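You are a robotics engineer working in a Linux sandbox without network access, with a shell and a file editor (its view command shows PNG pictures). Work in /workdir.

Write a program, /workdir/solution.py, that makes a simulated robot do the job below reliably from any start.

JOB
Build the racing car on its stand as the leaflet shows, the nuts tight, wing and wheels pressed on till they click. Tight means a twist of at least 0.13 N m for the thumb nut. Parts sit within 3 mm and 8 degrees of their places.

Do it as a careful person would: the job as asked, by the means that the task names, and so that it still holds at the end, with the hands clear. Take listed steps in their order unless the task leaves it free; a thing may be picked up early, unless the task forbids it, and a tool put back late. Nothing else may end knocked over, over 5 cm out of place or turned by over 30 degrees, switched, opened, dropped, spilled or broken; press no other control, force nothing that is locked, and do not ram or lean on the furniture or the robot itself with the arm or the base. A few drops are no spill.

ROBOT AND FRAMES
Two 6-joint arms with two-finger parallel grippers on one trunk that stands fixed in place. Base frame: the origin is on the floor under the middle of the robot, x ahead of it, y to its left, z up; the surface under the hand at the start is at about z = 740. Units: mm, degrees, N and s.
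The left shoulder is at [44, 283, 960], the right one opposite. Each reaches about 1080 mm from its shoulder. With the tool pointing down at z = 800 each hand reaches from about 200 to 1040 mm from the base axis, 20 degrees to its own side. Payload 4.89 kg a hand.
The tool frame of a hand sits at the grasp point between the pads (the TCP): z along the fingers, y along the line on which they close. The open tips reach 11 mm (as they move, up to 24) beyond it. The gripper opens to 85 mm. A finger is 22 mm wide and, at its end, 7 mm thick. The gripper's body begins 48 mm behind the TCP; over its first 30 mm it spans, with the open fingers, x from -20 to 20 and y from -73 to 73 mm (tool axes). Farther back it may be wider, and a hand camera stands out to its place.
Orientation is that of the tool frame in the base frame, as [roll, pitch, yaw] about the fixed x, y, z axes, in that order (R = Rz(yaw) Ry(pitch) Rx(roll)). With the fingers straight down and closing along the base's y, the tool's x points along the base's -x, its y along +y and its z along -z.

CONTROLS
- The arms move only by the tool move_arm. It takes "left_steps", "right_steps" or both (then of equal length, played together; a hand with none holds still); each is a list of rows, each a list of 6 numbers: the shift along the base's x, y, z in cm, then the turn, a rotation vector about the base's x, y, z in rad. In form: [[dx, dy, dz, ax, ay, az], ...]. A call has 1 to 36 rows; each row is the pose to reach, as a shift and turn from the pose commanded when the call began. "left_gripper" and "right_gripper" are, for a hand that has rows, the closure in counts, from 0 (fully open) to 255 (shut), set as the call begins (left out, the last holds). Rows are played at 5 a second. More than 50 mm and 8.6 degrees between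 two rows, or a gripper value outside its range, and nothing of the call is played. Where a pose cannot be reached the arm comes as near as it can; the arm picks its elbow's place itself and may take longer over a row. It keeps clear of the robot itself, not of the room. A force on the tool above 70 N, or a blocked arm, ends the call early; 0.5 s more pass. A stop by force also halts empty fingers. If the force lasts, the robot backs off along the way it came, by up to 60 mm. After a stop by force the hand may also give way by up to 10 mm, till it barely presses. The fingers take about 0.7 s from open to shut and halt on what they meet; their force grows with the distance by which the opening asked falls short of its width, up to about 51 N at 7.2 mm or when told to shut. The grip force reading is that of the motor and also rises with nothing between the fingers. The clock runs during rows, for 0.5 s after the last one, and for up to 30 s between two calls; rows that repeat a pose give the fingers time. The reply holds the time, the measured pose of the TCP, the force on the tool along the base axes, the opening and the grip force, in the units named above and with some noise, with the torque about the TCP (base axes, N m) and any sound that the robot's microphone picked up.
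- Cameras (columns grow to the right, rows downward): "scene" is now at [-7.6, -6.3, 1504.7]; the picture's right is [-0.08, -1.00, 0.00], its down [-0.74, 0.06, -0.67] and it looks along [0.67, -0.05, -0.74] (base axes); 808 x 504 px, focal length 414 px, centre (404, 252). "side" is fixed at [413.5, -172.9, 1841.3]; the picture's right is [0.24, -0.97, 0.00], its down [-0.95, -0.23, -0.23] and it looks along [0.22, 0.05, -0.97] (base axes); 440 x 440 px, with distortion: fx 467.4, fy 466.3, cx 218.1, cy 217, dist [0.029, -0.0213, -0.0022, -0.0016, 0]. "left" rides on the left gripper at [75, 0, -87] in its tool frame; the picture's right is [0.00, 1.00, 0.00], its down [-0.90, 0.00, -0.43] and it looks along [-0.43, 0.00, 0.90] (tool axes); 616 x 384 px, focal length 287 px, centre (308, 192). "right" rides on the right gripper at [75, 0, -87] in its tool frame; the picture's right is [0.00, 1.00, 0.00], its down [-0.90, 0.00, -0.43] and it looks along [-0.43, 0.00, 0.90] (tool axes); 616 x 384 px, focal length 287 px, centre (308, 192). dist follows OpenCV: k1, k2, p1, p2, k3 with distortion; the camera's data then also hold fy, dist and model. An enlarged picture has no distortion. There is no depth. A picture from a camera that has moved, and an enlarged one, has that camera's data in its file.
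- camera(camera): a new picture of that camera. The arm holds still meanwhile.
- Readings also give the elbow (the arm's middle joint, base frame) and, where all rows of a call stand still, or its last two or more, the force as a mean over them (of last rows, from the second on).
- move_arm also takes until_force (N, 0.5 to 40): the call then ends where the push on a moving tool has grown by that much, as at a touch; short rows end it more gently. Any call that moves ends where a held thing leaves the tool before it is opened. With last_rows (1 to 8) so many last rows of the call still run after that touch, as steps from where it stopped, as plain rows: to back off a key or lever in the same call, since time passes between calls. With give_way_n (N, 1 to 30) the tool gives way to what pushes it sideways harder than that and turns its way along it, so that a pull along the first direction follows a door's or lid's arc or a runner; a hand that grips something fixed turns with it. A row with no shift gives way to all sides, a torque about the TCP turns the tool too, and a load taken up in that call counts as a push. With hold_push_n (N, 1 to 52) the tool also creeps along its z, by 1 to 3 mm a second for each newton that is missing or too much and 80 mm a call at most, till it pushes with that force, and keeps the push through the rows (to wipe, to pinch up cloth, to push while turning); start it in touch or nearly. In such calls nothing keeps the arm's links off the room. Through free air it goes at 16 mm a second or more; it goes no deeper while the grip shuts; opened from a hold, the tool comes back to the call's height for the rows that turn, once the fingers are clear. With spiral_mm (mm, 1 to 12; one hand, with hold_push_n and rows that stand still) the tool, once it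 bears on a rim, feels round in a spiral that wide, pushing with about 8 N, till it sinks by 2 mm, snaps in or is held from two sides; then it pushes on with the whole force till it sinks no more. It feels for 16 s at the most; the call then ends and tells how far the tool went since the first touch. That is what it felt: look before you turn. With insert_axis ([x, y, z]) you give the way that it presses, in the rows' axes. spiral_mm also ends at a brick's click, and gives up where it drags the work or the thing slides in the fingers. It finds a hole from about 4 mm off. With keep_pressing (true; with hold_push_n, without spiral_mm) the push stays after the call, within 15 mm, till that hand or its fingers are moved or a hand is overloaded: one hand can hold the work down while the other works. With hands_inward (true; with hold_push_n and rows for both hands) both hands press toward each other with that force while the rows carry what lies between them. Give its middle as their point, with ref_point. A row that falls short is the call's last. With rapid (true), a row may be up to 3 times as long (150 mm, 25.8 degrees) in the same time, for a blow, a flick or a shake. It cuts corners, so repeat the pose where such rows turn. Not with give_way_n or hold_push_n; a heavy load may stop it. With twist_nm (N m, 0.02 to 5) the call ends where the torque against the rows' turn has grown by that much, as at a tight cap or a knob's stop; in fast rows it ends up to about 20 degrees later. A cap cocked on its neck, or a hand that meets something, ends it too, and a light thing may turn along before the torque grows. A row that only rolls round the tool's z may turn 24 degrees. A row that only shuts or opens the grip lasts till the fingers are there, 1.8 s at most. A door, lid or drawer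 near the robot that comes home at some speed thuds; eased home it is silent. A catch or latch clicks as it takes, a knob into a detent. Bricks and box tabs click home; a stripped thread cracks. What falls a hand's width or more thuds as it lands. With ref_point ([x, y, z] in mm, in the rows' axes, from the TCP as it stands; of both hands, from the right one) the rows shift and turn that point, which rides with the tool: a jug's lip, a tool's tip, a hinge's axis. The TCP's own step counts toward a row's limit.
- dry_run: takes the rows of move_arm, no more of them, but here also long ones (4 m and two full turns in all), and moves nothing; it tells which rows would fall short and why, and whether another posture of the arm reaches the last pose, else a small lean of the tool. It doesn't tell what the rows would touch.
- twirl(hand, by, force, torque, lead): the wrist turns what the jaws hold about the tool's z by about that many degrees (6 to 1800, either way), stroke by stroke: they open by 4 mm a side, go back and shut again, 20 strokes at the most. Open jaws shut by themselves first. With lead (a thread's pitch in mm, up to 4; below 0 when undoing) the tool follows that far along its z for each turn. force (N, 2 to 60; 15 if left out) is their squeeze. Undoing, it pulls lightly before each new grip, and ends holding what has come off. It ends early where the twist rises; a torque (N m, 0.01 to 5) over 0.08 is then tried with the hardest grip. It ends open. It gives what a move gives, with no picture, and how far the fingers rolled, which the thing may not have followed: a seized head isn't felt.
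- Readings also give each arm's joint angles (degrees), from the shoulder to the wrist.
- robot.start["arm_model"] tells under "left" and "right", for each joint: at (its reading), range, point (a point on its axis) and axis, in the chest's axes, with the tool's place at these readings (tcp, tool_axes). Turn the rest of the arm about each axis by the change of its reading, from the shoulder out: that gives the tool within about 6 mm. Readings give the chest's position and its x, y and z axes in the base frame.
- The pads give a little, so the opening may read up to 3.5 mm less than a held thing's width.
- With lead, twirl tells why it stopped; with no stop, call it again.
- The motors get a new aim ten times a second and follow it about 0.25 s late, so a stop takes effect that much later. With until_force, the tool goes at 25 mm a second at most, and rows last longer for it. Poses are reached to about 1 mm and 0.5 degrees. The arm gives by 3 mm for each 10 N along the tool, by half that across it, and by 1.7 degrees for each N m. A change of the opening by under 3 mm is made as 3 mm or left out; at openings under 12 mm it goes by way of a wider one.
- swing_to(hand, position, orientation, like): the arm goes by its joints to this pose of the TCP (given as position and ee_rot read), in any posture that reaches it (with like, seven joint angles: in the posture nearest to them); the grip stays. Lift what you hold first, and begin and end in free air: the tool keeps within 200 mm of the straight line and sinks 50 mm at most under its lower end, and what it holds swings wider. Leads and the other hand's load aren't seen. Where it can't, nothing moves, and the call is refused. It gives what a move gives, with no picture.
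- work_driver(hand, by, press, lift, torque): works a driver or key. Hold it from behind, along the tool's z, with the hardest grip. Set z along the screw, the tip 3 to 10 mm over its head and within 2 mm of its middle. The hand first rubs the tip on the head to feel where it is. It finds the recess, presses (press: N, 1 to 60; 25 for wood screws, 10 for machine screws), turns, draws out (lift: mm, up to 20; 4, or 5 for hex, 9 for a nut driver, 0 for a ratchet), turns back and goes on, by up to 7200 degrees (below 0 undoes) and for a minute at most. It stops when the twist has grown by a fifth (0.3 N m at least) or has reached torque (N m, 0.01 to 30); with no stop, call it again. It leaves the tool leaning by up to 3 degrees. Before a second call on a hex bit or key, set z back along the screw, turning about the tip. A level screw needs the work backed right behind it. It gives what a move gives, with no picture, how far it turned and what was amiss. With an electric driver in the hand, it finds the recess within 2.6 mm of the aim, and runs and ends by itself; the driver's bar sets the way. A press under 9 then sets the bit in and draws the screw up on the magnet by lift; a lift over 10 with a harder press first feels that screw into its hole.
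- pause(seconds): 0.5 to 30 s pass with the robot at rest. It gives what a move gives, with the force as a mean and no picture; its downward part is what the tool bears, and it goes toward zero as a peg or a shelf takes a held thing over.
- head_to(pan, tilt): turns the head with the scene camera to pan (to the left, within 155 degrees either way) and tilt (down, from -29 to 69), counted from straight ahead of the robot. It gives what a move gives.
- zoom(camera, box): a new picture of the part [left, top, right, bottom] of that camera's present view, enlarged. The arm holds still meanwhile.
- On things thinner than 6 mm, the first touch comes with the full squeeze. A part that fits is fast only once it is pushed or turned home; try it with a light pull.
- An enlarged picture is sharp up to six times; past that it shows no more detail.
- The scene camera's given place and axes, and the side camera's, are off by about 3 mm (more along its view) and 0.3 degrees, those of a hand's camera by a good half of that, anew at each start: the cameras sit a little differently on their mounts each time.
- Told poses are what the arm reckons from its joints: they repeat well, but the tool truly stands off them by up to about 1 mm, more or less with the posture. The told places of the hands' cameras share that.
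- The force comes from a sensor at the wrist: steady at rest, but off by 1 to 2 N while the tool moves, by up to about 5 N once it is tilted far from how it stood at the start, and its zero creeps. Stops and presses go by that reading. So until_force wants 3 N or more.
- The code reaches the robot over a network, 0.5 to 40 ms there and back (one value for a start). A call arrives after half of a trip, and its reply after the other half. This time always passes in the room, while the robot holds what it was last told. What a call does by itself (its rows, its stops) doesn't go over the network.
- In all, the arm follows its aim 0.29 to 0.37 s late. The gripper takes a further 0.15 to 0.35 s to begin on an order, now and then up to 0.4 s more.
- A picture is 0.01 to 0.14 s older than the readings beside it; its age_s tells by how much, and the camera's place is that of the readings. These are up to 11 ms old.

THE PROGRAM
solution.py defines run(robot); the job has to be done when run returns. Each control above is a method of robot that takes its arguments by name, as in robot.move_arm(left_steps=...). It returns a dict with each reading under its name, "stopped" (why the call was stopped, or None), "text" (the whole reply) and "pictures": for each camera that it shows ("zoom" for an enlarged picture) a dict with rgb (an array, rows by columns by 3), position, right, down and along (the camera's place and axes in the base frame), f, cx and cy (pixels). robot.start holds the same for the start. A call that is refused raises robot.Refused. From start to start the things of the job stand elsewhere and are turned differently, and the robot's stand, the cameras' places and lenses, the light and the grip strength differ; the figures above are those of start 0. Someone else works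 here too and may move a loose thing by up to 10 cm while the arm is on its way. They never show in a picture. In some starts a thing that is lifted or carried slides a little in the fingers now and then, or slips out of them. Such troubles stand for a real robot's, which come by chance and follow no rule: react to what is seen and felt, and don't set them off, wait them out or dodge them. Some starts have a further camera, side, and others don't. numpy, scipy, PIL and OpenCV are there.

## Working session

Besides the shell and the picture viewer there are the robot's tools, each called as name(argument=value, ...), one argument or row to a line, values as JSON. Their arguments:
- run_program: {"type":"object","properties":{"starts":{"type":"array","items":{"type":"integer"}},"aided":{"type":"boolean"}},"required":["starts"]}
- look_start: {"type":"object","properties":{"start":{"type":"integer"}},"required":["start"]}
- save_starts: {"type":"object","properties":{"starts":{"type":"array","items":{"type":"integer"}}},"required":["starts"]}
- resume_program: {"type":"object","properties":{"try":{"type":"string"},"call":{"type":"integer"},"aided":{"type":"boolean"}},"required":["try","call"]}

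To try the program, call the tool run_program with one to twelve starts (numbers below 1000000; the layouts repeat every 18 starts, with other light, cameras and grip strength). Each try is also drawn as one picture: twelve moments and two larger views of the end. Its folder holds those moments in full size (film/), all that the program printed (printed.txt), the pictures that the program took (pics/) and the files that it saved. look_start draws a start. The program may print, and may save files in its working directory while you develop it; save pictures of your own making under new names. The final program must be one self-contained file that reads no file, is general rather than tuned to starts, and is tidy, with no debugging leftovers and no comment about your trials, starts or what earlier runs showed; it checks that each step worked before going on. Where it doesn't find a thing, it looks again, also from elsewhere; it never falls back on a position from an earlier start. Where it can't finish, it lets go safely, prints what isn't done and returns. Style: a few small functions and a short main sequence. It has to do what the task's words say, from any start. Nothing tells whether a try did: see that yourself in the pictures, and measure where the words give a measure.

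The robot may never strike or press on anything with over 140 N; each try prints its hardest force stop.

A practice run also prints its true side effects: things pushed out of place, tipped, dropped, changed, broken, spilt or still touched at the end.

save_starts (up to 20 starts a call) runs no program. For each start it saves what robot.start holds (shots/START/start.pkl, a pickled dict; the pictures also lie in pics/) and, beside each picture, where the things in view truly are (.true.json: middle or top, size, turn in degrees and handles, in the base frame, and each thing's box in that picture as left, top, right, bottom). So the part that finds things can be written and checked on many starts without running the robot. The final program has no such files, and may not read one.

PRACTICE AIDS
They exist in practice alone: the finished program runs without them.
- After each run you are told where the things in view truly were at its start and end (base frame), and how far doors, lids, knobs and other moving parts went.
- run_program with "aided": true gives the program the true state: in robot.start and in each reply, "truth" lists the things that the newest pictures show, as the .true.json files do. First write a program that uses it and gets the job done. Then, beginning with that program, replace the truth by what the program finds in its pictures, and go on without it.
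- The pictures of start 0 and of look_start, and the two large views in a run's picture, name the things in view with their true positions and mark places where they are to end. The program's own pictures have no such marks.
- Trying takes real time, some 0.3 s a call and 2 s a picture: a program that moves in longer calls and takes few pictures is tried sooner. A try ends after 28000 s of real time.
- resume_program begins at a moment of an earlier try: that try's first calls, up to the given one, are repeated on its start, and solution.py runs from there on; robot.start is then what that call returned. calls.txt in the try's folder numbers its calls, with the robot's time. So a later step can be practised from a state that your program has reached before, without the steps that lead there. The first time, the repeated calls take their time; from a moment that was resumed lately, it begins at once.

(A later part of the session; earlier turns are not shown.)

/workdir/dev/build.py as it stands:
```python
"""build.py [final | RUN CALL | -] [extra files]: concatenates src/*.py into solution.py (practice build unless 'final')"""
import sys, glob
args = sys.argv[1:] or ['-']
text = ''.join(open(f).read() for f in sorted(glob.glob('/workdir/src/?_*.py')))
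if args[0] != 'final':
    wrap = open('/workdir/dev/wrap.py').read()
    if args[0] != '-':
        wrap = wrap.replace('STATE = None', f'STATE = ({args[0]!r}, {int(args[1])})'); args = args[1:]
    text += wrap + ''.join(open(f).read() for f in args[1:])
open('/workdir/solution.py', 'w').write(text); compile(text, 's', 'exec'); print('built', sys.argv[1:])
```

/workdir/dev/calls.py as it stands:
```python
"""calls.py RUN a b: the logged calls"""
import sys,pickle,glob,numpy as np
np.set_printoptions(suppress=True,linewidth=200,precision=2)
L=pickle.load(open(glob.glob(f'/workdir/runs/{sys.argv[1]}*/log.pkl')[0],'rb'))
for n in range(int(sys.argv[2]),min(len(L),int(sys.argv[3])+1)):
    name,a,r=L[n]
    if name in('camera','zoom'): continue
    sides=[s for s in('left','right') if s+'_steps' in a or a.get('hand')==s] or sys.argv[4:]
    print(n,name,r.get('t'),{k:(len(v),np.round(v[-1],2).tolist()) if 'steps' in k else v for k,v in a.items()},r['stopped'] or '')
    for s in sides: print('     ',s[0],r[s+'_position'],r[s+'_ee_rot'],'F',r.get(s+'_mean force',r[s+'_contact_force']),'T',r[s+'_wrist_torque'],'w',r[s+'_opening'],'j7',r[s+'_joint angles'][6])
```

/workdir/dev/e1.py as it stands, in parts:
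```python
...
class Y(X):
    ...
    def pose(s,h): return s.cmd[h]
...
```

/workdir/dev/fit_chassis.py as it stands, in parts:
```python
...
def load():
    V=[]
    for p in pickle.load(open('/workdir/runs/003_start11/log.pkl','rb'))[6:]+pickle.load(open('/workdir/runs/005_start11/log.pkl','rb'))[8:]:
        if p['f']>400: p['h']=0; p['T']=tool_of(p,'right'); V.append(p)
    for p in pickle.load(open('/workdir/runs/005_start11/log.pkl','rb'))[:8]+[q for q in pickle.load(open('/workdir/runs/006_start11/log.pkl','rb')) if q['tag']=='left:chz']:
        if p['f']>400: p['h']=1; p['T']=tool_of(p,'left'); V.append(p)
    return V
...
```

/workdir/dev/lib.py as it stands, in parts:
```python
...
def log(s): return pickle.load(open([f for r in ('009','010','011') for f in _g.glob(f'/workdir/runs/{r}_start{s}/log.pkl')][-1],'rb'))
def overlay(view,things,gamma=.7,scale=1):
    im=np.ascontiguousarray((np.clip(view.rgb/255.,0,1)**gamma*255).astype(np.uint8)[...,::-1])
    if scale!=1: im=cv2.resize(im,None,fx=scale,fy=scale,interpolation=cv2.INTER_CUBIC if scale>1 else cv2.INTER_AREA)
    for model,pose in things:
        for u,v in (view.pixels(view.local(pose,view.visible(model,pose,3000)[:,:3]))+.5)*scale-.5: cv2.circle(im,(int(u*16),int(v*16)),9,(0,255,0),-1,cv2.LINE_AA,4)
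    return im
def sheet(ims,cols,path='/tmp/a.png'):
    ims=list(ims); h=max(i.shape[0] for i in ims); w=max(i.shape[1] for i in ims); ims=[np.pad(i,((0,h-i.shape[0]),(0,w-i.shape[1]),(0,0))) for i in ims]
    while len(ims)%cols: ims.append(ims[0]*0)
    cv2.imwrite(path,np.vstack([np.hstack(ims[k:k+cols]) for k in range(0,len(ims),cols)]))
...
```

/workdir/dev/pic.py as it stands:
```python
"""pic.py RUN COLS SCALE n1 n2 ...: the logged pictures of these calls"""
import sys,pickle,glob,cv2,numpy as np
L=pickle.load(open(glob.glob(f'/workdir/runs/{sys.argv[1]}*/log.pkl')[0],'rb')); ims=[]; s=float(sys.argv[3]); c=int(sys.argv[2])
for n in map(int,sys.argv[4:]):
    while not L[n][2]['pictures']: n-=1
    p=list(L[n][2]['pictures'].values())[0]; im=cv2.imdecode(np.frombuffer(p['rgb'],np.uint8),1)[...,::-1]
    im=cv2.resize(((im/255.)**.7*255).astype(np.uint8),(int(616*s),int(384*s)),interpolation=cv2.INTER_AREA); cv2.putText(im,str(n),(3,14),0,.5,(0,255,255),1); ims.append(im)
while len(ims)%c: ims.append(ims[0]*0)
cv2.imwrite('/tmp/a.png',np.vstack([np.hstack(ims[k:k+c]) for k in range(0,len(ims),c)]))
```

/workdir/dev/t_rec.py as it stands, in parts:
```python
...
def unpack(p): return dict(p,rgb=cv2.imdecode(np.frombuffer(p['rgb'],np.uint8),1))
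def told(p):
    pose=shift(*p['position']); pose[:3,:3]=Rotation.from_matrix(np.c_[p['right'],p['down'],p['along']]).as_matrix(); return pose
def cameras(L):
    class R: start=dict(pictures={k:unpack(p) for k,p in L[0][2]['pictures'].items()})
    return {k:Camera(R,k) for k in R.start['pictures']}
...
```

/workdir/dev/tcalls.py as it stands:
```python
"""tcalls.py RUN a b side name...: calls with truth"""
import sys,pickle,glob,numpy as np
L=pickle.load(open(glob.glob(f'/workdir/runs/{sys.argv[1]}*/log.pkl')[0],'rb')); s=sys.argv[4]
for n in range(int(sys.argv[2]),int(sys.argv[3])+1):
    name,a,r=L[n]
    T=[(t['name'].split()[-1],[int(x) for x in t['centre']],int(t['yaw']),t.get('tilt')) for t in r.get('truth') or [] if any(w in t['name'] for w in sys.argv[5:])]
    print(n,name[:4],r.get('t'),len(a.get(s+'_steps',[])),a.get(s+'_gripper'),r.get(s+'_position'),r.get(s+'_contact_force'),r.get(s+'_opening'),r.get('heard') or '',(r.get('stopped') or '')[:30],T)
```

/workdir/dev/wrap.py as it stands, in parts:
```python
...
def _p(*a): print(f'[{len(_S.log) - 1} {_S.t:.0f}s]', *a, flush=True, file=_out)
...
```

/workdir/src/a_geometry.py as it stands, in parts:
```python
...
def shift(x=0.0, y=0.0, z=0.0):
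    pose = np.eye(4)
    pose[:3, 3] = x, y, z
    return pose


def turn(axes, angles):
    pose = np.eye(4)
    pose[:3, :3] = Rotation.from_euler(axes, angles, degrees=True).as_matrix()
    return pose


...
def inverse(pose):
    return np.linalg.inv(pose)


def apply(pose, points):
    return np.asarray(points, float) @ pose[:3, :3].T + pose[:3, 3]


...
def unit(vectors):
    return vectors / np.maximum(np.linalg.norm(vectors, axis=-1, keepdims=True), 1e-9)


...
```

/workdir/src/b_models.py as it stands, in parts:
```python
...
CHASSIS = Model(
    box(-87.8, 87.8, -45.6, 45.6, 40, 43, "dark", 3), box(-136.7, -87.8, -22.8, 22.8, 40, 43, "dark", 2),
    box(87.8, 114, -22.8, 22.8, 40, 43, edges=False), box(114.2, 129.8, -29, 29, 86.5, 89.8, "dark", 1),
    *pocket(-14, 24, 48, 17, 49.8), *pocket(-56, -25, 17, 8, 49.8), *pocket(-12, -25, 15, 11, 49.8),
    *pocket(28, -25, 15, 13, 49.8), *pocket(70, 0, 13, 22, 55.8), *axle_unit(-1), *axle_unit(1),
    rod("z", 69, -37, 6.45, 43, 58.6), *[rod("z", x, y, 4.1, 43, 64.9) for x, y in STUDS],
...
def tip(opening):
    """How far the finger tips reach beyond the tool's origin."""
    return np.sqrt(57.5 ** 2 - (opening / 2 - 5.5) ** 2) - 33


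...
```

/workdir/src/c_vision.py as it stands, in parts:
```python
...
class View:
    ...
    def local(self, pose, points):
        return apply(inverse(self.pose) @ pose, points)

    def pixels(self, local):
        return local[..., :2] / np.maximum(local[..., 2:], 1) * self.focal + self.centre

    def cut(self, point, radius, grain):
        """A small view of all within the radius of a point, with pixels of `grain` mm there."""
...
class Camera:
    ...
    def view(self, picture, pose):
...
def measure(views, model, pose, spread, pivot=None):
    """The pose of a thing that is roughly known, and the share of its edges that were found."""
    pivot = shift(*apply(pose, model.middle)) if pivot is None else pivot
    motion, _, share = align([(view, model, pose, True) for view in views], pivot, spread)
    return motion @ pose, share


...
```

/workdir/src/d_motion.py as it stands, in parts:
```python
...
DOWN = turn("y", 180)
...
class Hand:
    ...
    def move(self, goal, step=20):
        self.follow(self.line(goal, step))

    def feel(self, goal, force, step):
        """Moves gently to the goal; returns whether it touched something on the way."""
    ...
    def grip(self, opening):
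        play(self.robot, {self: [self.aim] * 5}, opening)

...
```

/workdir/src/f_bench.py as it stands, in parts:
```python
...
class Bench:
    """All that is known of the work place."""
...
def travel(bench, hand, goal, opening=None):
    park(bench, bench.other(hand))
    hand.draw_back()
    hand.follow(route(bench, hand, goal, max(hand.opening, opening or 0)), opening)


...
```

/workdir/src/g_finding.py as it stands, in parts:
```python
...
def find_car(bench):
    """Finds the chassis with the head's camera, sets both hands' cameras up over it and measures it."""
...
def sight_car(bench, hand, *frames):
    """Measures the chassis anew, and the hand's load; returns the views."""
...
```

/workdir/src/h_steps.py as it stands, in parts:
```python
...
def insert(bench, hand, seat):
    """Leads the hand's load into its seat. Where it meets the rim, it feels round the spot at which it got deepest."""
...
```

```bash
cd /workdir/runs; for f in 02[1-35]*/log.txt 04[57]*/log.txt; do if grep -q 'picked bumper' $f; then echo "== $f"; awk '/picked bumper/{on=1} on&&/  car|  left|  hold|bump |SEAT/{print} /SEAT bumper/{on=0}' $f | sed 's/  */ /g; s/\[ /[/g' | cut -c1-130 | tail -6; fi; done
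```

```text
== 021_start9/log.txt
[367 876s] hold 0.67 [-0.29 -0.1 -0.01 -0. 0.25 0.34]
[367 876s] car right [-2.62 -0.89 -0.3 0.01 0.01 -0.04]
[372 884s] left 16.4 [-0.06 0.08 0. ]
[377 888s] car right [2.06 -0.45 0.03 -0. -0. 0.42]
[377 888s] SEAT bumper 0.78 [0.05 0.33 -0.32 -0.11 -0.35 0.18] true-est [-0.9 0.4 -0.7] yaw 91.0 tilt 0
== 022_start9/log.txt
[367 876s] hold 0.68 [-0.4 -0.12 -0.03 -0. 0.32 0.39]
[367 876s] car right [-2.91 -0.59 -0.33 0.02 0.03 0.02] 0.68
[372 884s] left 16.25 [-0.06 0.27 0. ]
[377 888s] car right [2.71 -0.18 -0.2 -0. 0.02 0.14] 0.58
[377 888s] SEAT bumper True 3 0.78 [0.3 0.3 -0.2 -0.1 -0.1 -0.7] true-est [-0.5 0.5 -0.5] yaw 89.0 tilt 0
== 025_start21/log.txt
[390 867s] left 22.02 [-0.05 0.61 0. ]
[394 869s] hold 0.69 [0.04 0.02 -0.03 0.02 -0.01 -0.04]
[394 869s] car right [-2.52 -0.63 0.11 0.07 -0.02 0.11] 0.66
[399 877s] left 17.68 [-0.06 0.86 0. ]
[404 881s] car right [-3.38 -0.05 0.05 0.07 0.01 -0.08] 0.62
[404 881s] SEAT bumper True 3 0.73 [-0.1 0.2 -0.4 -0.1 -0.4 0.9] true-est [0.3 -1. -1.2] yaw -89.0 tilt 0
== 025_start25/log.txt
[404 925s] hold 0.65 [0.57 0.03 0.16 0.07 -0.19 0.04]
[422 956s] hold 0.65 [-0.43 0.04 0.06 0.03 0.29 0.02]
[422 956s] car right [-0.91 0.2 -0.04 0.04 0.07 0.42] 0.61
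[424 960s] left 15.95 [-0.2 -0.02 0. ]
[429 965s] car right [1.76 0.15 0.03 0.04 0.1 0.59] 0.59
[429 965s] SEAT bumper True 3 0.74 [0.4 0.8 -0.4 0. -0.2 -0.3] true-est [0.8 -0.1 -0.6] yaw 90.0 tilt 0
== 045_start43/log.txt
[361 862s] hold 0.67 [-0.58 -0.03 -0.03 0.04 0.08 0.15]
[361 862s] car right [-4.03 -0.22 0.39 0.03 0.09 0.52] 0.69
[366 869s] left 16.79 [-0.41 0.24 0. ]
[371 874s] car right [-2.61 -0.04 0.35 0.01 0.08 0.66] 0.64
[371 874s] bump 388 0.78 [-0.06 -0.07 0.32]
[371 874s] SEAT bumper True 3 0.73 [-0. 0.2 -0.8 0.2 -0.2 0.3] true-est [0.2 -0.3 -1. ] yaw 91.0 tilt 0
== 045_start50/log.txt
[460 994s] hold 0.65 [-0.02 -0.01 0.05 0.04 -0.03 0.04]
[460 994s] car right [-0.41 0.12 0.42 0.02 0.05 0.52] 0.57
[465 1001s] left 16.16 [-0.54 0.48 0. ]
[470 1006s] car right [1.25 -0.03 0.55 0. 0.04 0.64] 0.58
[470 1006s] bump 390 0.76 [0.26 0.72 -0.23]
[470 1006s] SEAT bumper True 3 0.76 [0.3 0.7 -0.5 -0.2 -0.2 -0.3] true-est [0.6 0.6 -0.7] yaw -90.0 tilt 0
== 045_start53/log.txt
[452 1061s] hold 0.68 [-0.3 0.15 0.06 0.21 0.12 -0.45]
[452 1061s] car right [-2.51 -0.43 -0.4 0.13 0.01 0.52] 0.67
[457 1068s] left 16.36 [-0.08 0.18 0. ]
[462 1073s] car right [2.79 -0.15 -0.26 0.12 0.03 0.63] 0.60
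[462 1073s] bump 310 0.74 [0.35 0.23 1. ]
[462 1073s] SEAT bumper True 3 0.76 [0.4 0.4 -0.5 0. -0.4 0.9] true-est [0.4 -0.7 -0.8] yaw 92.0 tilt 0
== 047_start54/log.txt
[476 1086s] hold 0.65 [-0.56 -0.09 0.04 0.09 0.21 -0.42]
[476 1086s] car right [-1.31 0.02 -0.18 0.04 0.04 0.51] 0.64
[480 1092s] left 15.9 [-0.25 -0.18 0. ]
[485 1097s] car right [2.28 0. -0.08 0.02 0.1 0.72] 0.61
[485 1097s] bump 396 0.80 [0.13 0.14 -0.83]
[485 1097s] SEAT bumper True 3 0.74 [0.1 0.2 -0.5 -0.1 0. -0.8] true-est [0.3 -0.1 -0.4] yaw -90.0 tilt 0
== 047_start55/log.txt
[738 1481s] hold 0.70 [-0.1 -0.04 0.13 0.05 0.09 -0.03]
[738 1481s] car right [0.81 -0.64 0.36 -0.07 0.15 0.01] 0.59
[742 1488s] left 16.82 [-0.1 -0.4 0. ]
[747 1492s] car right [5.33 -0.42 0.34 -0.09 0.18 0.57] 0.54
[747 1492s] bump 316 0.73 [0.22 0.67 0. ]
[747 1492s] SEAT bumper True 3 0.68 [0.3 0.4 -0. -0.4 -0.3 -0. ] true-est [0.9 0.9 0.1] yaw -89.0 tilt 0
== 047_start56/log.txt
[1176 1930s] hold 0.79 [0.08 -0. -0.11 0. 0.49 0.04]
[1176 1930s] car right [-1.88 -0.23 0.23 0.1 0.24 0.44] 0.64
[1181 1937s] left 16.25 [-0.32 0.05 0. ]
[1186 1941s] car right [-0.02 -0.05 0.02 0.07 0.23 0.8 ] 0.68
[1186 1941s] bump 306 0.31 [0.69 -0.8 -0.19]
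[1192 1949s] SEAT bumper False 9 0.50 [3.2 0.6 3.1 1.9 -0.8 0.3] true-est [4. -5.3 1.6] yaw 91.0 tilt 2
== 047_start59/log.txt
[497 1084s] hold 0.67 [-0.03 0.01 0.05 0.01 -0.03 0.08]
[497 1084s] car right [-4.26 0.16 0.19 0.18 -0.03 0.7 ] 0.61
[502 1091s] left 15.95 [-0.11 0.34 0. ]
[507 1096s] car right [0.54 0.19 0.43 0.18 -0.04 0.7 ] 0.55
[507 1096s] bump 308 0.76 [0.28 0.19 1.14]
[507 1096s] SEAT bumper True 3 0.71 [0.4 0.3 -0.5 -0. -0.4 1.1] true-est [-0.2 -0.6 -1. ] yaw 92.0 tilt 0
== 047_start60/log.txt
[510 1123s] hold 0.87 [-0. -0.14 0.12 -0. 0.33 -0.11]
[510 1123s] car left [-3.2 -0.17 0.32 0.12 0.04 -0.27] 0.64
[515 1130s] left 16.38 [-0.52 -0.02 0. ]
[520 1135s] car left [-0.78 0.76 0.43 0.15 0.11 -0.21] 0.63
[520 1135s] bump 308 0.84 [-0.09 -0.51 -0.17]
[520 1135s] SEAT bumper True 3 0.83 [-0.1 -0.5 -0.8 0.1 -0. -0.2] true-est [0. -0.2 -1.1] yaw 90.0 tilt 0
```

```bash
cd /workdir/dev; python3 pic.py 047_start56 3 0.8 469 470 1039 1175 1176 1189; ls ../runs/047_start56/pics | head -3; ls ../runs/047_start56/pics | wc -l
```

```text
000_left.json
000_left.png
000_right.json
1572
```

View /tmp/a.png

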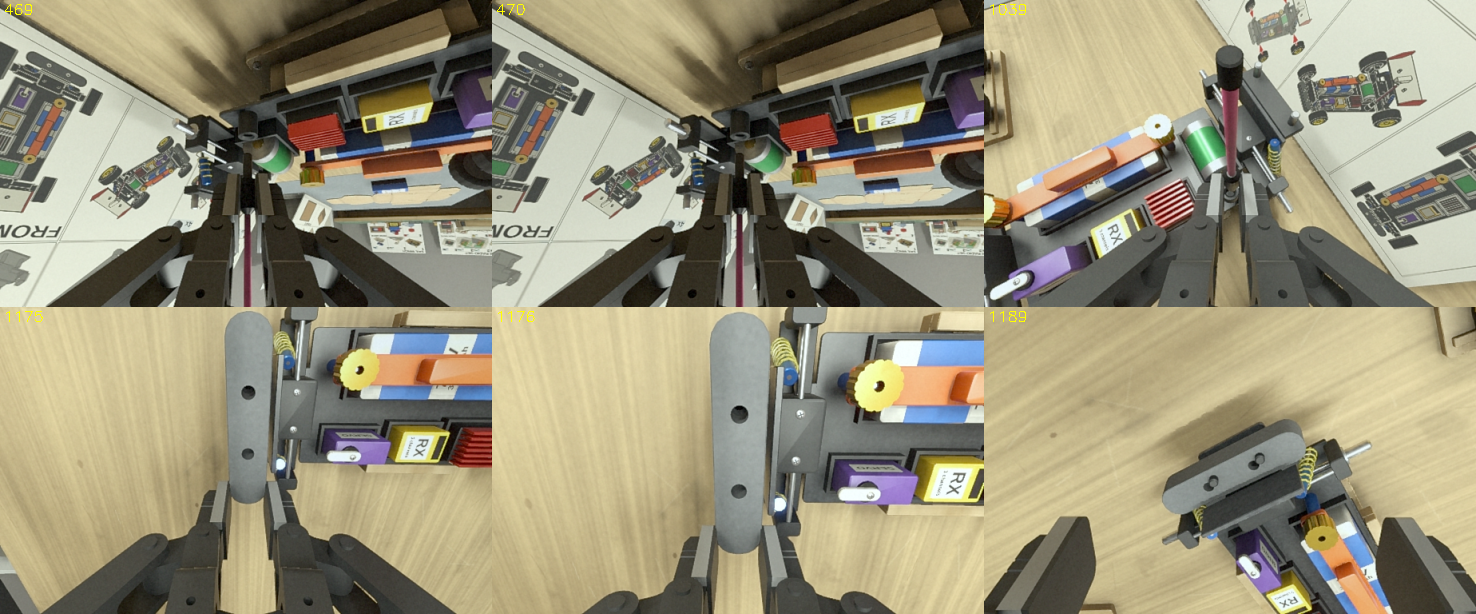

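```bash
cd /workdir/dev; python3 tcalls.py 045_start53 456 460 right bumper chassis; python3 tcalls.py 047_start59 501 505 right bumper chassis;  python3 tcalls.py 047_start55 741 745 right bumper chassis; python3 tcalls.py 047_start54 479 483 right bumper chassis; python3 tcalls.py 047_start60 514 518 left bumper chassis; python3 tcalls.py 045_start43 365 369 right bumper chassis; python3 calls.py 047_start59 502 504; ls ../runs/047_start59/pics | sed -n '1,12p'; head -12 ../runs/047_start59/calls.txt | cut -c1-200
```

```text
456 move 1065.8 2 None [537.5, -135.7, 843.2] [-0.1, -0.6, 0.7] 20.1   [('bumper', [537, -93, 818], 91, 0), ('chassis', [662, -90, 810], -89, 0)]
457 move 1068.4 10 None [537.9, -135.3, 833.8] [-2.0, 0.6, 1.9] 20.1   [('bumper', [537, -92, 808], 91, 0), ('chassis', [662, -90, 810], -89, 0)]
458 move 1070.5 5 183 [537.9, -135.4, 833.8] [-0.3, -0.2, 1.0] 23.6   [('bumper', [543, -92, 791], 92, 0), ('chassis', [667, -90, 810], -89, 0)]
459 move 1072.0 4 None [537.7, -135.3, 888.3] [-0.1, 0.2, 0.2] 23.6   [('bumper', [543, -92, 791], 92, 0), ('chassis', [667, -90, 810], -89, 0)]
460 paus 1073.0 0 None [537.7, -135.3, 888.1] [-0.1, -0.2, -0.1] 23.6   [('bumper', [543, -92, 791], 92, 0), ('chassis', [667, -90, 810], -89, 0)]
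501 move 1088.5 2 None [535.6, -35.5, 843.9] [0.1, -0.7, 0.0] 20.0   [('bumper', [535, 8, 818], 91, 0), ('chassis', [660, 10, 810], -89, 0)]
502 move 1091.4 11 None [535.5, -35.8, 833.6] [-0.7, -1.8, 0.4] 20.0   [('bumper', [535, 8, 808], 90, 0), ('chassis', [660, 10, 810], -89, 0)]
503 move 1093.7 5 183 [535.5, -35.8, 833.6] [-0.7, -0.1, 0.2] 23.7   [('bumper', [540, 8, 791], 92, 0), ('chassis', [664, 10, 810], -89, 0)]
504 move 1095.2 4 None [535.4, -35.7, 888.9] [-0.1, -0.8, 0.2] 23.7   [('bumper', [540, 8, 791], 92, 0), ('chassis', [664, 10, 810], -89, 0)]
505 paus 1096.2 0 None [535.5, -35.7, 888.8] [-0.1, -0.8, 0.5] 23.7   [('bumper', [540, 8, 791], 92, 0), ('chassis', [664, 10, 810], -89, 0)]
741 move 1485.2 2 None [490.1, -35.6, 842.3] [0.1, -0.5, 2.0] 20.0   [('bumper', [490, 9, 817], -90, 0), ('chassis', [614, 10, 810], -90, 0)]
742 move 1487.9 10 None [489.8, -35.8, 833.7] [-1.3, -0.7, 1.9] 20.0   [('bumper', [490, 9, 809], -90, 0), ('chassis', [614, 10, 810], -90, 0)]
743 move 1489.8 5 183 [490.5, -36.1, 832.7] [-0.6, -0.8, 1.6] 23.6   [('bumper', [495, 9, 791], -89, 0), ('chassis', [619, 10, 810], -89, 0)]
744 move 1491.3 4 None [490.4, -36.0, 888.2] [-0.4, -0.5, 1.0] 23.6   [('bumper', [495, 9, 791], -89, 0), ('chassis', [619, 10, 810], -89, 0)]
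745 paus 1492.3 0 None [490.4, -36.0, 888.2] [-0.7, -0.6, 0.9] 23.6   [('bumper', [495, 9, 791], -89, 0), ('chassis', [619, 10, 810], -89, 0)]
479 move 1089.4 2 None [588.6, -136.1, 842.2] [0.9, 0.1, 0.7] 20.0   [('bumper', [588, -92, 817], -89, 0), ('chassis', [712, -90, 810], -89, 0)]
480 move 1092.1 10 None [588.4, -136.2, 832.6] [-1.0, 0.1, 1.2] 20.0   [('bumper', [588, -92, 808], -89, 0), ('chassis', [712, -90, 810], -89, 0)]
481 move 1094.1 5 183 [588.4, -136.2, 832.6] [0.0, 0.4, 1.0] 23.6   [('bumper', [592, -92, 791], -90, 0), ('chassis', [716, -90, 810], -89, 0)]
482 move 1095.6 4 None [588.7, -136.2, 887.5] [-0.3, 0.4, 0.8] 23.6   [('bumper', [592, -92, 791], -90, 0), ('chassis', [716, -90, 810], -89, 0)]
483 paus 1096.6 0 None [588.7, -136.2, 887.6] [-0.2, 0.1, 0.9] 23.6   [('bumper', [592, -92, 791], -90, 0), ('chassis', [716, -90, 810], -89, 0)]
514 move 1127.8 2 None [635.7, -83.5, 843.0] [-0.2, -0.5, -0.5] 20.0   [('bumper', [636, -40, 818], 90, 0), ('chassis', [760, -40, 810], -90, 0)]
515 move 1130.4 10 None [634.9, -83.1, 833.8] [0.1, -1.0, -0.2] 20.0   [('bumper', [635, -39, 808], 90, 0), ('chassis', [760, -40, 810], -90, 0)]
516 move 1132.4 5 183 [634.9, -82.5, 833.6] [-0.5, -1.1, -0.3] 23.7   [('bumper', [638, -40, 791], 90, 0), ('chassis', [763, -40, 810], -90, 0)]
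517 move 1133.8 4 None [635.4, -82.3, 888.7] [0.1, -0.5, -0.8] 23.7   [('bumper', [638, -39, 791], 90, 0), ('chassis', [763, -40, 810], -90, 0)]
518 paus 1134.9 0 None [635.4, -82.3, 888.4] [0.3, -0.6, -1.2] 23.7   [('bumper', [638, -39, 791], 90, 0), ('chassis', [763, -40, 810], -90, 0)]
365 move 867.0 2 None [535.5, -135.9, 842.8] [-0.4, -0.4, 0.4] 19.9   [('bumper', [535, -93, 818], 90, 0), ('chassis', [660, -90, 810], -89, 0)]
366 move 869.4 9 None [535.3, -135.4, 834.4] [0.2, 0.1, 0.6] 19.9   [('bumper', [535, -92, 809], 90, 0), ('chassis', [660, -90, 810], -89, 0)]
367 move 871.4 5 183 [535.0, -135.4, 834.3] [-2.1, -1.2, -0.1] 23.6   [('bumper', [536, -92, 791], 91, 0), ('chassis', [661, -90, 811], -89, 0)]
368 move 872.8 4 None [535.3, -135.7, 889.3] [-0.7, -0.6, -0.2] 23.6   [('bumper', [537, -92, 791], 91, 0), ('chassis', [661, -90, 810], -89, 0)]
369 paus 873.8 0 None [535.2, -135.7, 889.1] [-0.4, -0.4, -0.2] 23.6   [('bumper', [537, -92, 791], 91, 0), ('chassis', [661, -90, 810], -89, 0)]
502 move_arm 1091.4 {'until_force': 3.0, 'right_steps': (11, [0.0, 0.0, -1.01, 0.0, 0.0, 0.0])} 
      r [535.5, -35.8, 833.6] [-179.9, 0.3, -89.8] F [-0.7, -1.8, 0.4] T [0.2, 0.0, 0.0] w 20.0 j7 -64.0
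503 move_arm 1093.7 {'right_steps': (5, [0.0, 0.0, 0.0, 0.0, 0.0, 0.0]), 'right_gripper': 183} 
      r [535.5, -35.8, 833.6] [-179.9, 0.3, -89.8] F [-0.64, -0.61, 0.18] T [0.02, -0.1, 0.0] w 23.7 j7 -64.0
504 move_arm 1095.2 {'right_steps': (4, [0.0, 0.0, 5.5, 0.0, 0.0, 0.0])} 
      r [535.4, -35.7, 888.9] [-179.9, 0.3, -89.8] F [-0.1, -0.8, 0.2] T [0.12, -0.02, 0.01] w 23.7 j7 -64.0
000_left.json
000_left.png
000_right.json
000_right.png
000_scene.json
000_scene.png
000_side.json
000_side.png
004_scene.json
004_scene.png
008_left.json
008_left.png
1 2.6 s move_arm
2 5.7 s move_arm
3 5.7 s camera
4 12.0 s move_arm
5 13.0 s pause
6 13.1 s camera
7 15.8 s move_arm
8 16.8 s pause
9 16.8 s zoom
10 18.9 s move_arm
11 19.9 s pause
12 20.0 s zoom
```

```bash
cd /workdir/dev; cat > /tmp/t1.py <<'E'
import sys; sys.path.insert(0,'/workdir/dev'); sys.argv=sys.argv[:1]
from t_rec import *
ims=[]; cands=[]
for run,C in (('047_start59',shift(667,10,740)),('047_start58',shift(767,60,740))):
    L=pickle.load(open(f'/workdir/runs/{run}/log.pkl','rb')); cams=cameras(L)
    for n,(name,a,r) in enumerate(L[:100]):
        if name in('zoom','camera') and a['camera']!='scene':
            p=list(r['pictures'].values())[0]; v=cams[a['camera']].view(unpack(p),told(p))
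            for s in (-1,1):
              for t in (-1,1):
                P=apply(C,(106*t,35*s,68)); loc=v.local(np.eye(4),P); px=v.pixels(loc)
                if (np.abs(px-v.size/2)<v.size/2-45).all() and loc[2]>50:
                    e=unit(v.pose[:3,3]-P)*(t,s,1); cands.append((v.focal/loc[2],e,v,C,s,t,run,n))
cands.sort(key=lambda c:-c[0]*(1.3-c[1][2]))
SH=[]
for sc,e,v,C,s,t,run,n in cands[:12]:
    C2,sh=measure([v],CHASSIS,C,(2,2,2,.1,.1,.3))
    p=v.cut(apply(C2,(106*t,35*s,68)),32,.18); a=overlay(p,[(CHASSIS,C2)],.6); a=cv2.resize(a,(380,380)); cv2.putText(a,f'{run[-2:]}:{n} {e.round(1)}',(2,14),0,.5,(0,255,255),1); ims.append(a); SH.append((p,C2,s,t))
sheet(ims,4); pickle.dump([(p.rgb,p.focal,p.centre,p.pose,C,s,t) for p,C,s,t in SH],open('/tmp/sh.pkl','wb'))
E
OMP_NUM_THREADS=1 python3 /tmp/t1.py
```

```text
(no output)
```

View /tmp/a.png

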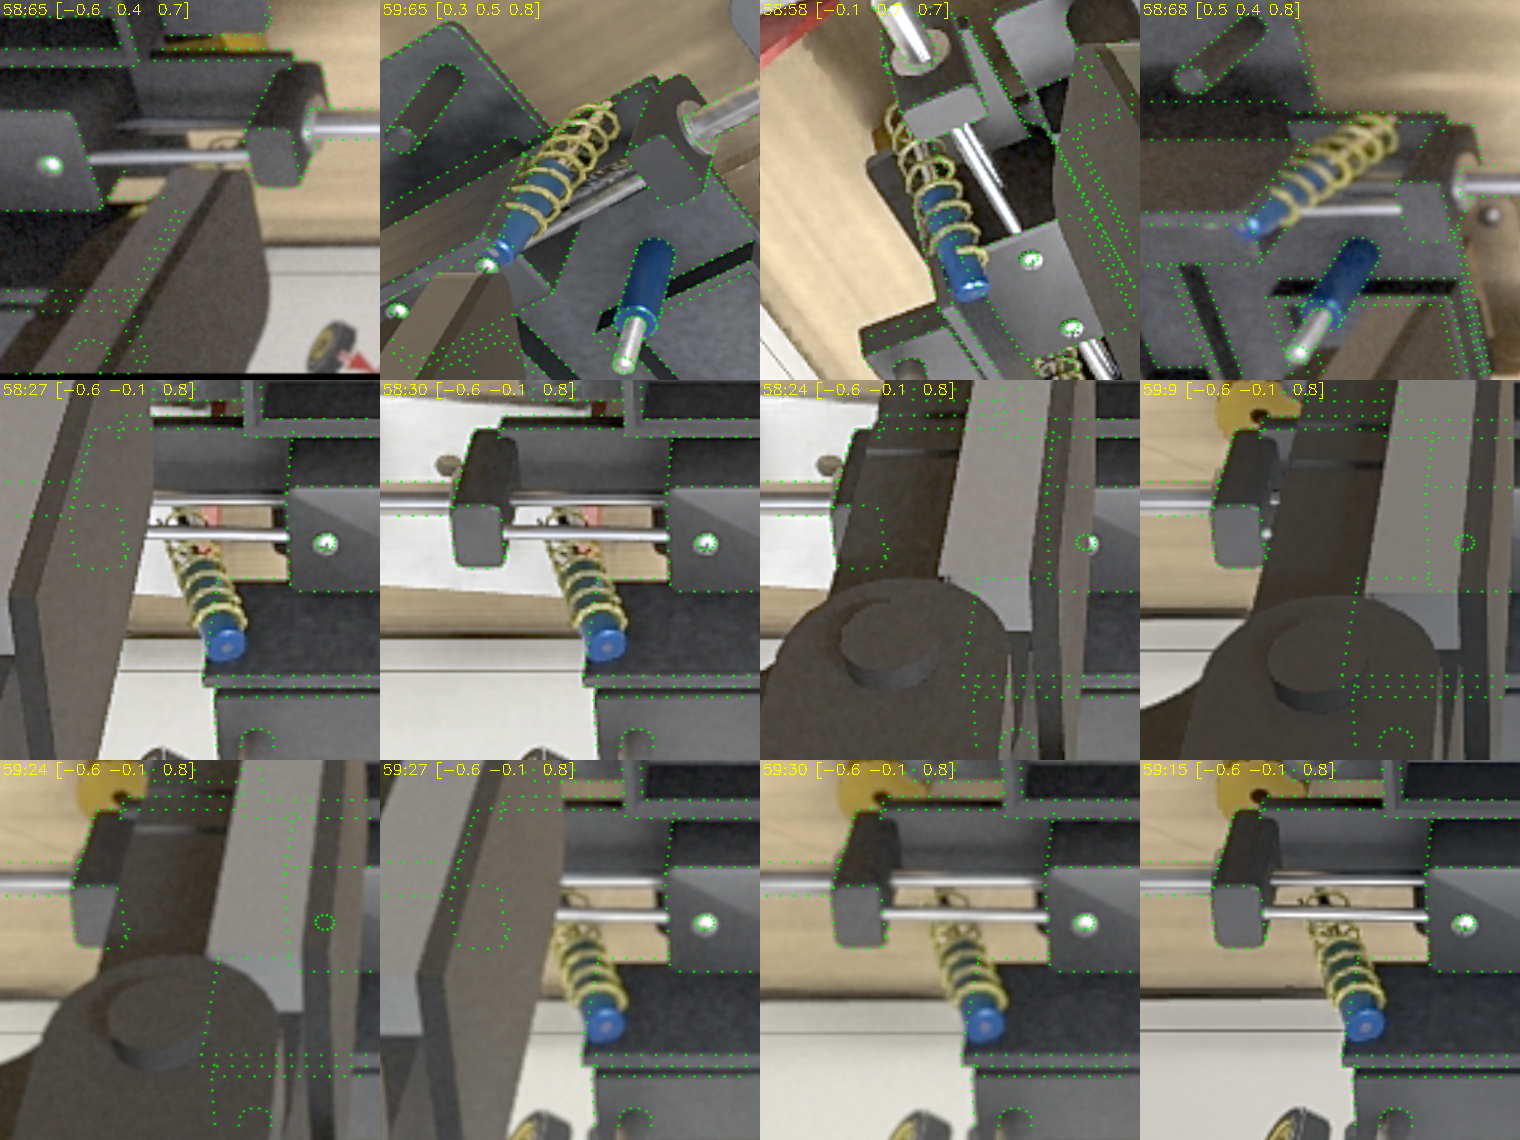

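```bash
cd /workdir/dev; cat > xprobe.py <<'E'

# ---- experiment: what does a finger behind the bumper touch
def _run(robot):
    bench = Bench(robot); find_car(bench); hand = bench.hands[1]
    def tool(x, y, z, w=20, yaw=0, lean=0): return bench.car.pose @ shift(x, y, z) @ turn('x', lean) @ turn('z', 90 + yaw) @ DOWN @ shift(z=-tip(w))
    def where():
        sight_car(bench, hand, None); return (inverse(bench.stand) @ bench.car.pose)[0, 3]
    def reset():
        if where() > 6:
            travel(bench, hand, tool(150, 0, 130, 0), 0); hand.move(tool(150, 0, 82, 0)); d = (inverse(bench.stand) @ bench.car.pose)[0, 3]
            hand.move(tool(129.8 + 7.5 - d - 4, 0, 82, 0), 1); hand.move(tool(150, 0, 82, 0)); hand.move(tool(150, 0, 130, 0)); bench.car.pose = bench.stand @ shift(-4)
            travel(bench, hand, tool(-128, -43.5, 115), 20); where()
    for y, z in ((-43.5, 69), (-43.5, 72), (-43.5, 76), (-43.5, 82), (-46, 69), (-49, 69), (-53, 69), (-43.5, 65), (-46, 65), (-49, 62)):
        travel(bench, hand, tool(-132, y, 115), 20); reset(); hand.move(tool(-132, y, 115)); hand.grip(20.4); a = where(); up = hand.aim
        hand.feel(tool(-132, y, z), 5, 4); far = tool(-123, y, z); hand.move(far, 1); x = (inverse(bench.car.pose) @ hand.pose)[:3, 3]; f = hand.force
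        hand.move(tool(-132, y, z)); hand.move(up); b = where()
        _p('PROBE', y, z, 'w', hand.opening, 'at', x, 'F', f, 'moved', round(b - a, 1), 'contact of finger face at', round(x[0] + hand.opening / 2 - (b - a), 1))
    for w0, w1 in ((0, 24), (20, 24), (0, 21.5)):
        travel(bench, hand, tool(-130, -43.5, 115), 20); reset(); hand.move(tool(-131, -43.5, 115)); hand.grip(w0); a = where(); up = hand.aim
        hand.feel(tool(-131, -43.5, 69), 5, 4); hand.grip(w1); hand.move(up); b = where()
        _p('OPEN', w0, w1, hand.opening, 'moved', round(b - a, 1))
E
python3 build.py - xprobe.py
```

```text
built ['-', 'xprobe.py']
```

run_program(
  starts=[9],
  aided=true,
)

```text
start 9: the program ran to its end; ended at 82 s after 61 calls; force stops 0; side effects: none; picture: runs/048_start9/film.png
truly, at the start (base frame, mm): car battery middle [634.0, 350.0, 751.0], turned -84.0 degrees; finned controller middle [666.0, -203.0, 751.0], turned 9.0 degrees; small receiver middle [722.0, -176.0, 749.0], turned -61.0 degrees; steering servo middle [559.0, -96.0, 757.0], turned 177.0 degrees; car motor middle [570.0, -3.0, 753.0], turned -84.0 degrees; battery strap middle [775.0, 267.0, 747.0], turned -154.0 degrees; front bumper middle [577.0, -286.0, 748.0], turned -22.0 degrees; aerial tube middle [699.0, -279.0, 808.0], turned -77.0 degrees; racing wheel middle [586.0, 262.0, 776.0], turned -1.0 degrees; racing wheel middle [586.0, 194.0, 776.0], turned 180.0 degrees; racing wheel middle [670.0, 261.0, 776.0], turned -1.0 degrees; racing wheel middle [670.0, 193.0, 776.0], turned 180.0 degrees; thumb nut middle [649.0, -76.0, 746.0], turned -154.0 degrees; thumb nut middle [845.0, -260.0, 746.0], turned -74.0 degrees; rear wing middle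 [767.0, -83.0, 750.0], turned -24.0 degrees; wheel board middle [627.0, 228.0, 746.0], turned -91.0 degrees
truly, at the end (base frame, mm): car battery middle [634.0, 350.0, 751.0], turned -84.0 degrees; finned controller middle [666.0, -203.0, 751.0], turned 9.0 degrees; small receiver middle [722.0, -176.0, 749.0], turned -61.0 degrees; steering servo middle [559.0, -96.0, 757.0], turned 177.0 degrees; car motor middle [570.0, -3.0, 753.0], turned -84.0 degrees; battery strap middle [775.0, 267.0, 747.0], turned -154.0 degrees; front bumper middle [577.0, -286.0, 748.0], turned -22.0 degrees; aerial tube middle [699.0, -279.0, 808.0], turned -77.0 degrees; racing wheel middle [586.0, 262.0, 776.0], turned -1.0 degrees; racing wheel middle [586.0, 194.0, 776.0], turned 180.0 degrees; racing wheel middle [670.0, 261.0, 776.0], turned -1.0 degrees; racing wheel middle [670.0, 193.0, 776.0], turned 180.0 degrees; thumb nut middle [649.0, -76.0, 746.0], turned -154.0 degrees; thumb nut middle [845.0, -260.0, 746.0], turned -74.0 degrees; rear wing middle [767.0, -83.0, 750.0], turned -24.0 degrees; car chassis middle [723.0, 10.0, 811.0], turned -90.0 degrees
truly, parts that move: brown mailer right front ear turns from 90 (shut) to 0 (open) degrees: -0 at the start, -0 to -0 on the way, -0 at the end
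low(route(bench, hand, goal, max(hand.opening, opening or 0)), opening)
                ~~~~~^^^^^^^^^^^^^^^^^^^^^^^^^^^^^^^^^^^^^^^^^^^^^^^^^^^^
  File "solution.py", line 1009, in route
    raise Trouble(f"the {hand.side} arm finds no free way")
<run_path>.Trouble: the right arm finds no free way
```

```bash
cd /workdir; grep -v '  car ' runs/048*/log.txt | cut -c1-200
```

```text
[32 45s] car [718.    9.7 740.3  -0.1] leaflet y -1.0 [array([ 0.18,  2.31,  3.23,  0.01,  0.08, -0.2 ]), array([ 0.98, -0.61,  1.47, -0.09,  0.04,  0.04])]
[45 64s] PROBE -43.5 69 w 19.5 at [-122.96  -43.63   93.62] F [-0.9  0.4 -0.3] moved 5.7 contact of finger face at -118.9
[58 80s] PROBE -43.5 72 w 19.5 at [-123.4   -42.96   96.25] F [-1.5 -0.6 -0.3] moved 3.4 contact of finger face at -117.1
[61 82s] Traceback (most recent call last):
  File "solution.py", line 1859, in run
    try: _run(_S)
         ~~~~^^^^
  File "solution.py", line 1878, in _run
    travel(bench, hand, tool(-132, y, 115), 20); reset(); hand.move(tool(-132, y, 115)); hand.grip(20.4); a = where(); up = hand.aim
                                                 ~~~~~^^
  File "solution.py", line 1874, in reset
    travel(bench, hand, tool(150, 0, 130, 0), 0); hand.move(tool(150, 0, 82, 0)); d = (inverse(bench.stand) @ bench.car.pose)[0, 3]
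    ~~~~~~^^^^^^^^^^^^^^^^^^^^^^^^^^^^^^^^^^^^^^
  File "solution.py", line 1022, in travel
    hand.follow(route(bench, hand, goal, max(hand.opening, opening or 0)), opening)
                ~~~~~^^^^^^^^^^^^^^^^^^^^^^^^^^^^^^^^^^^^^^^^^^^^^^^^^^^^
  File "solution.py", line 1009, in route
    raise Trouble(f"the {hand.side} arm finds no free way")
<run_path>.Trouble: the right arm finds no free way

[61 82s] END real 66 cpu 6
```

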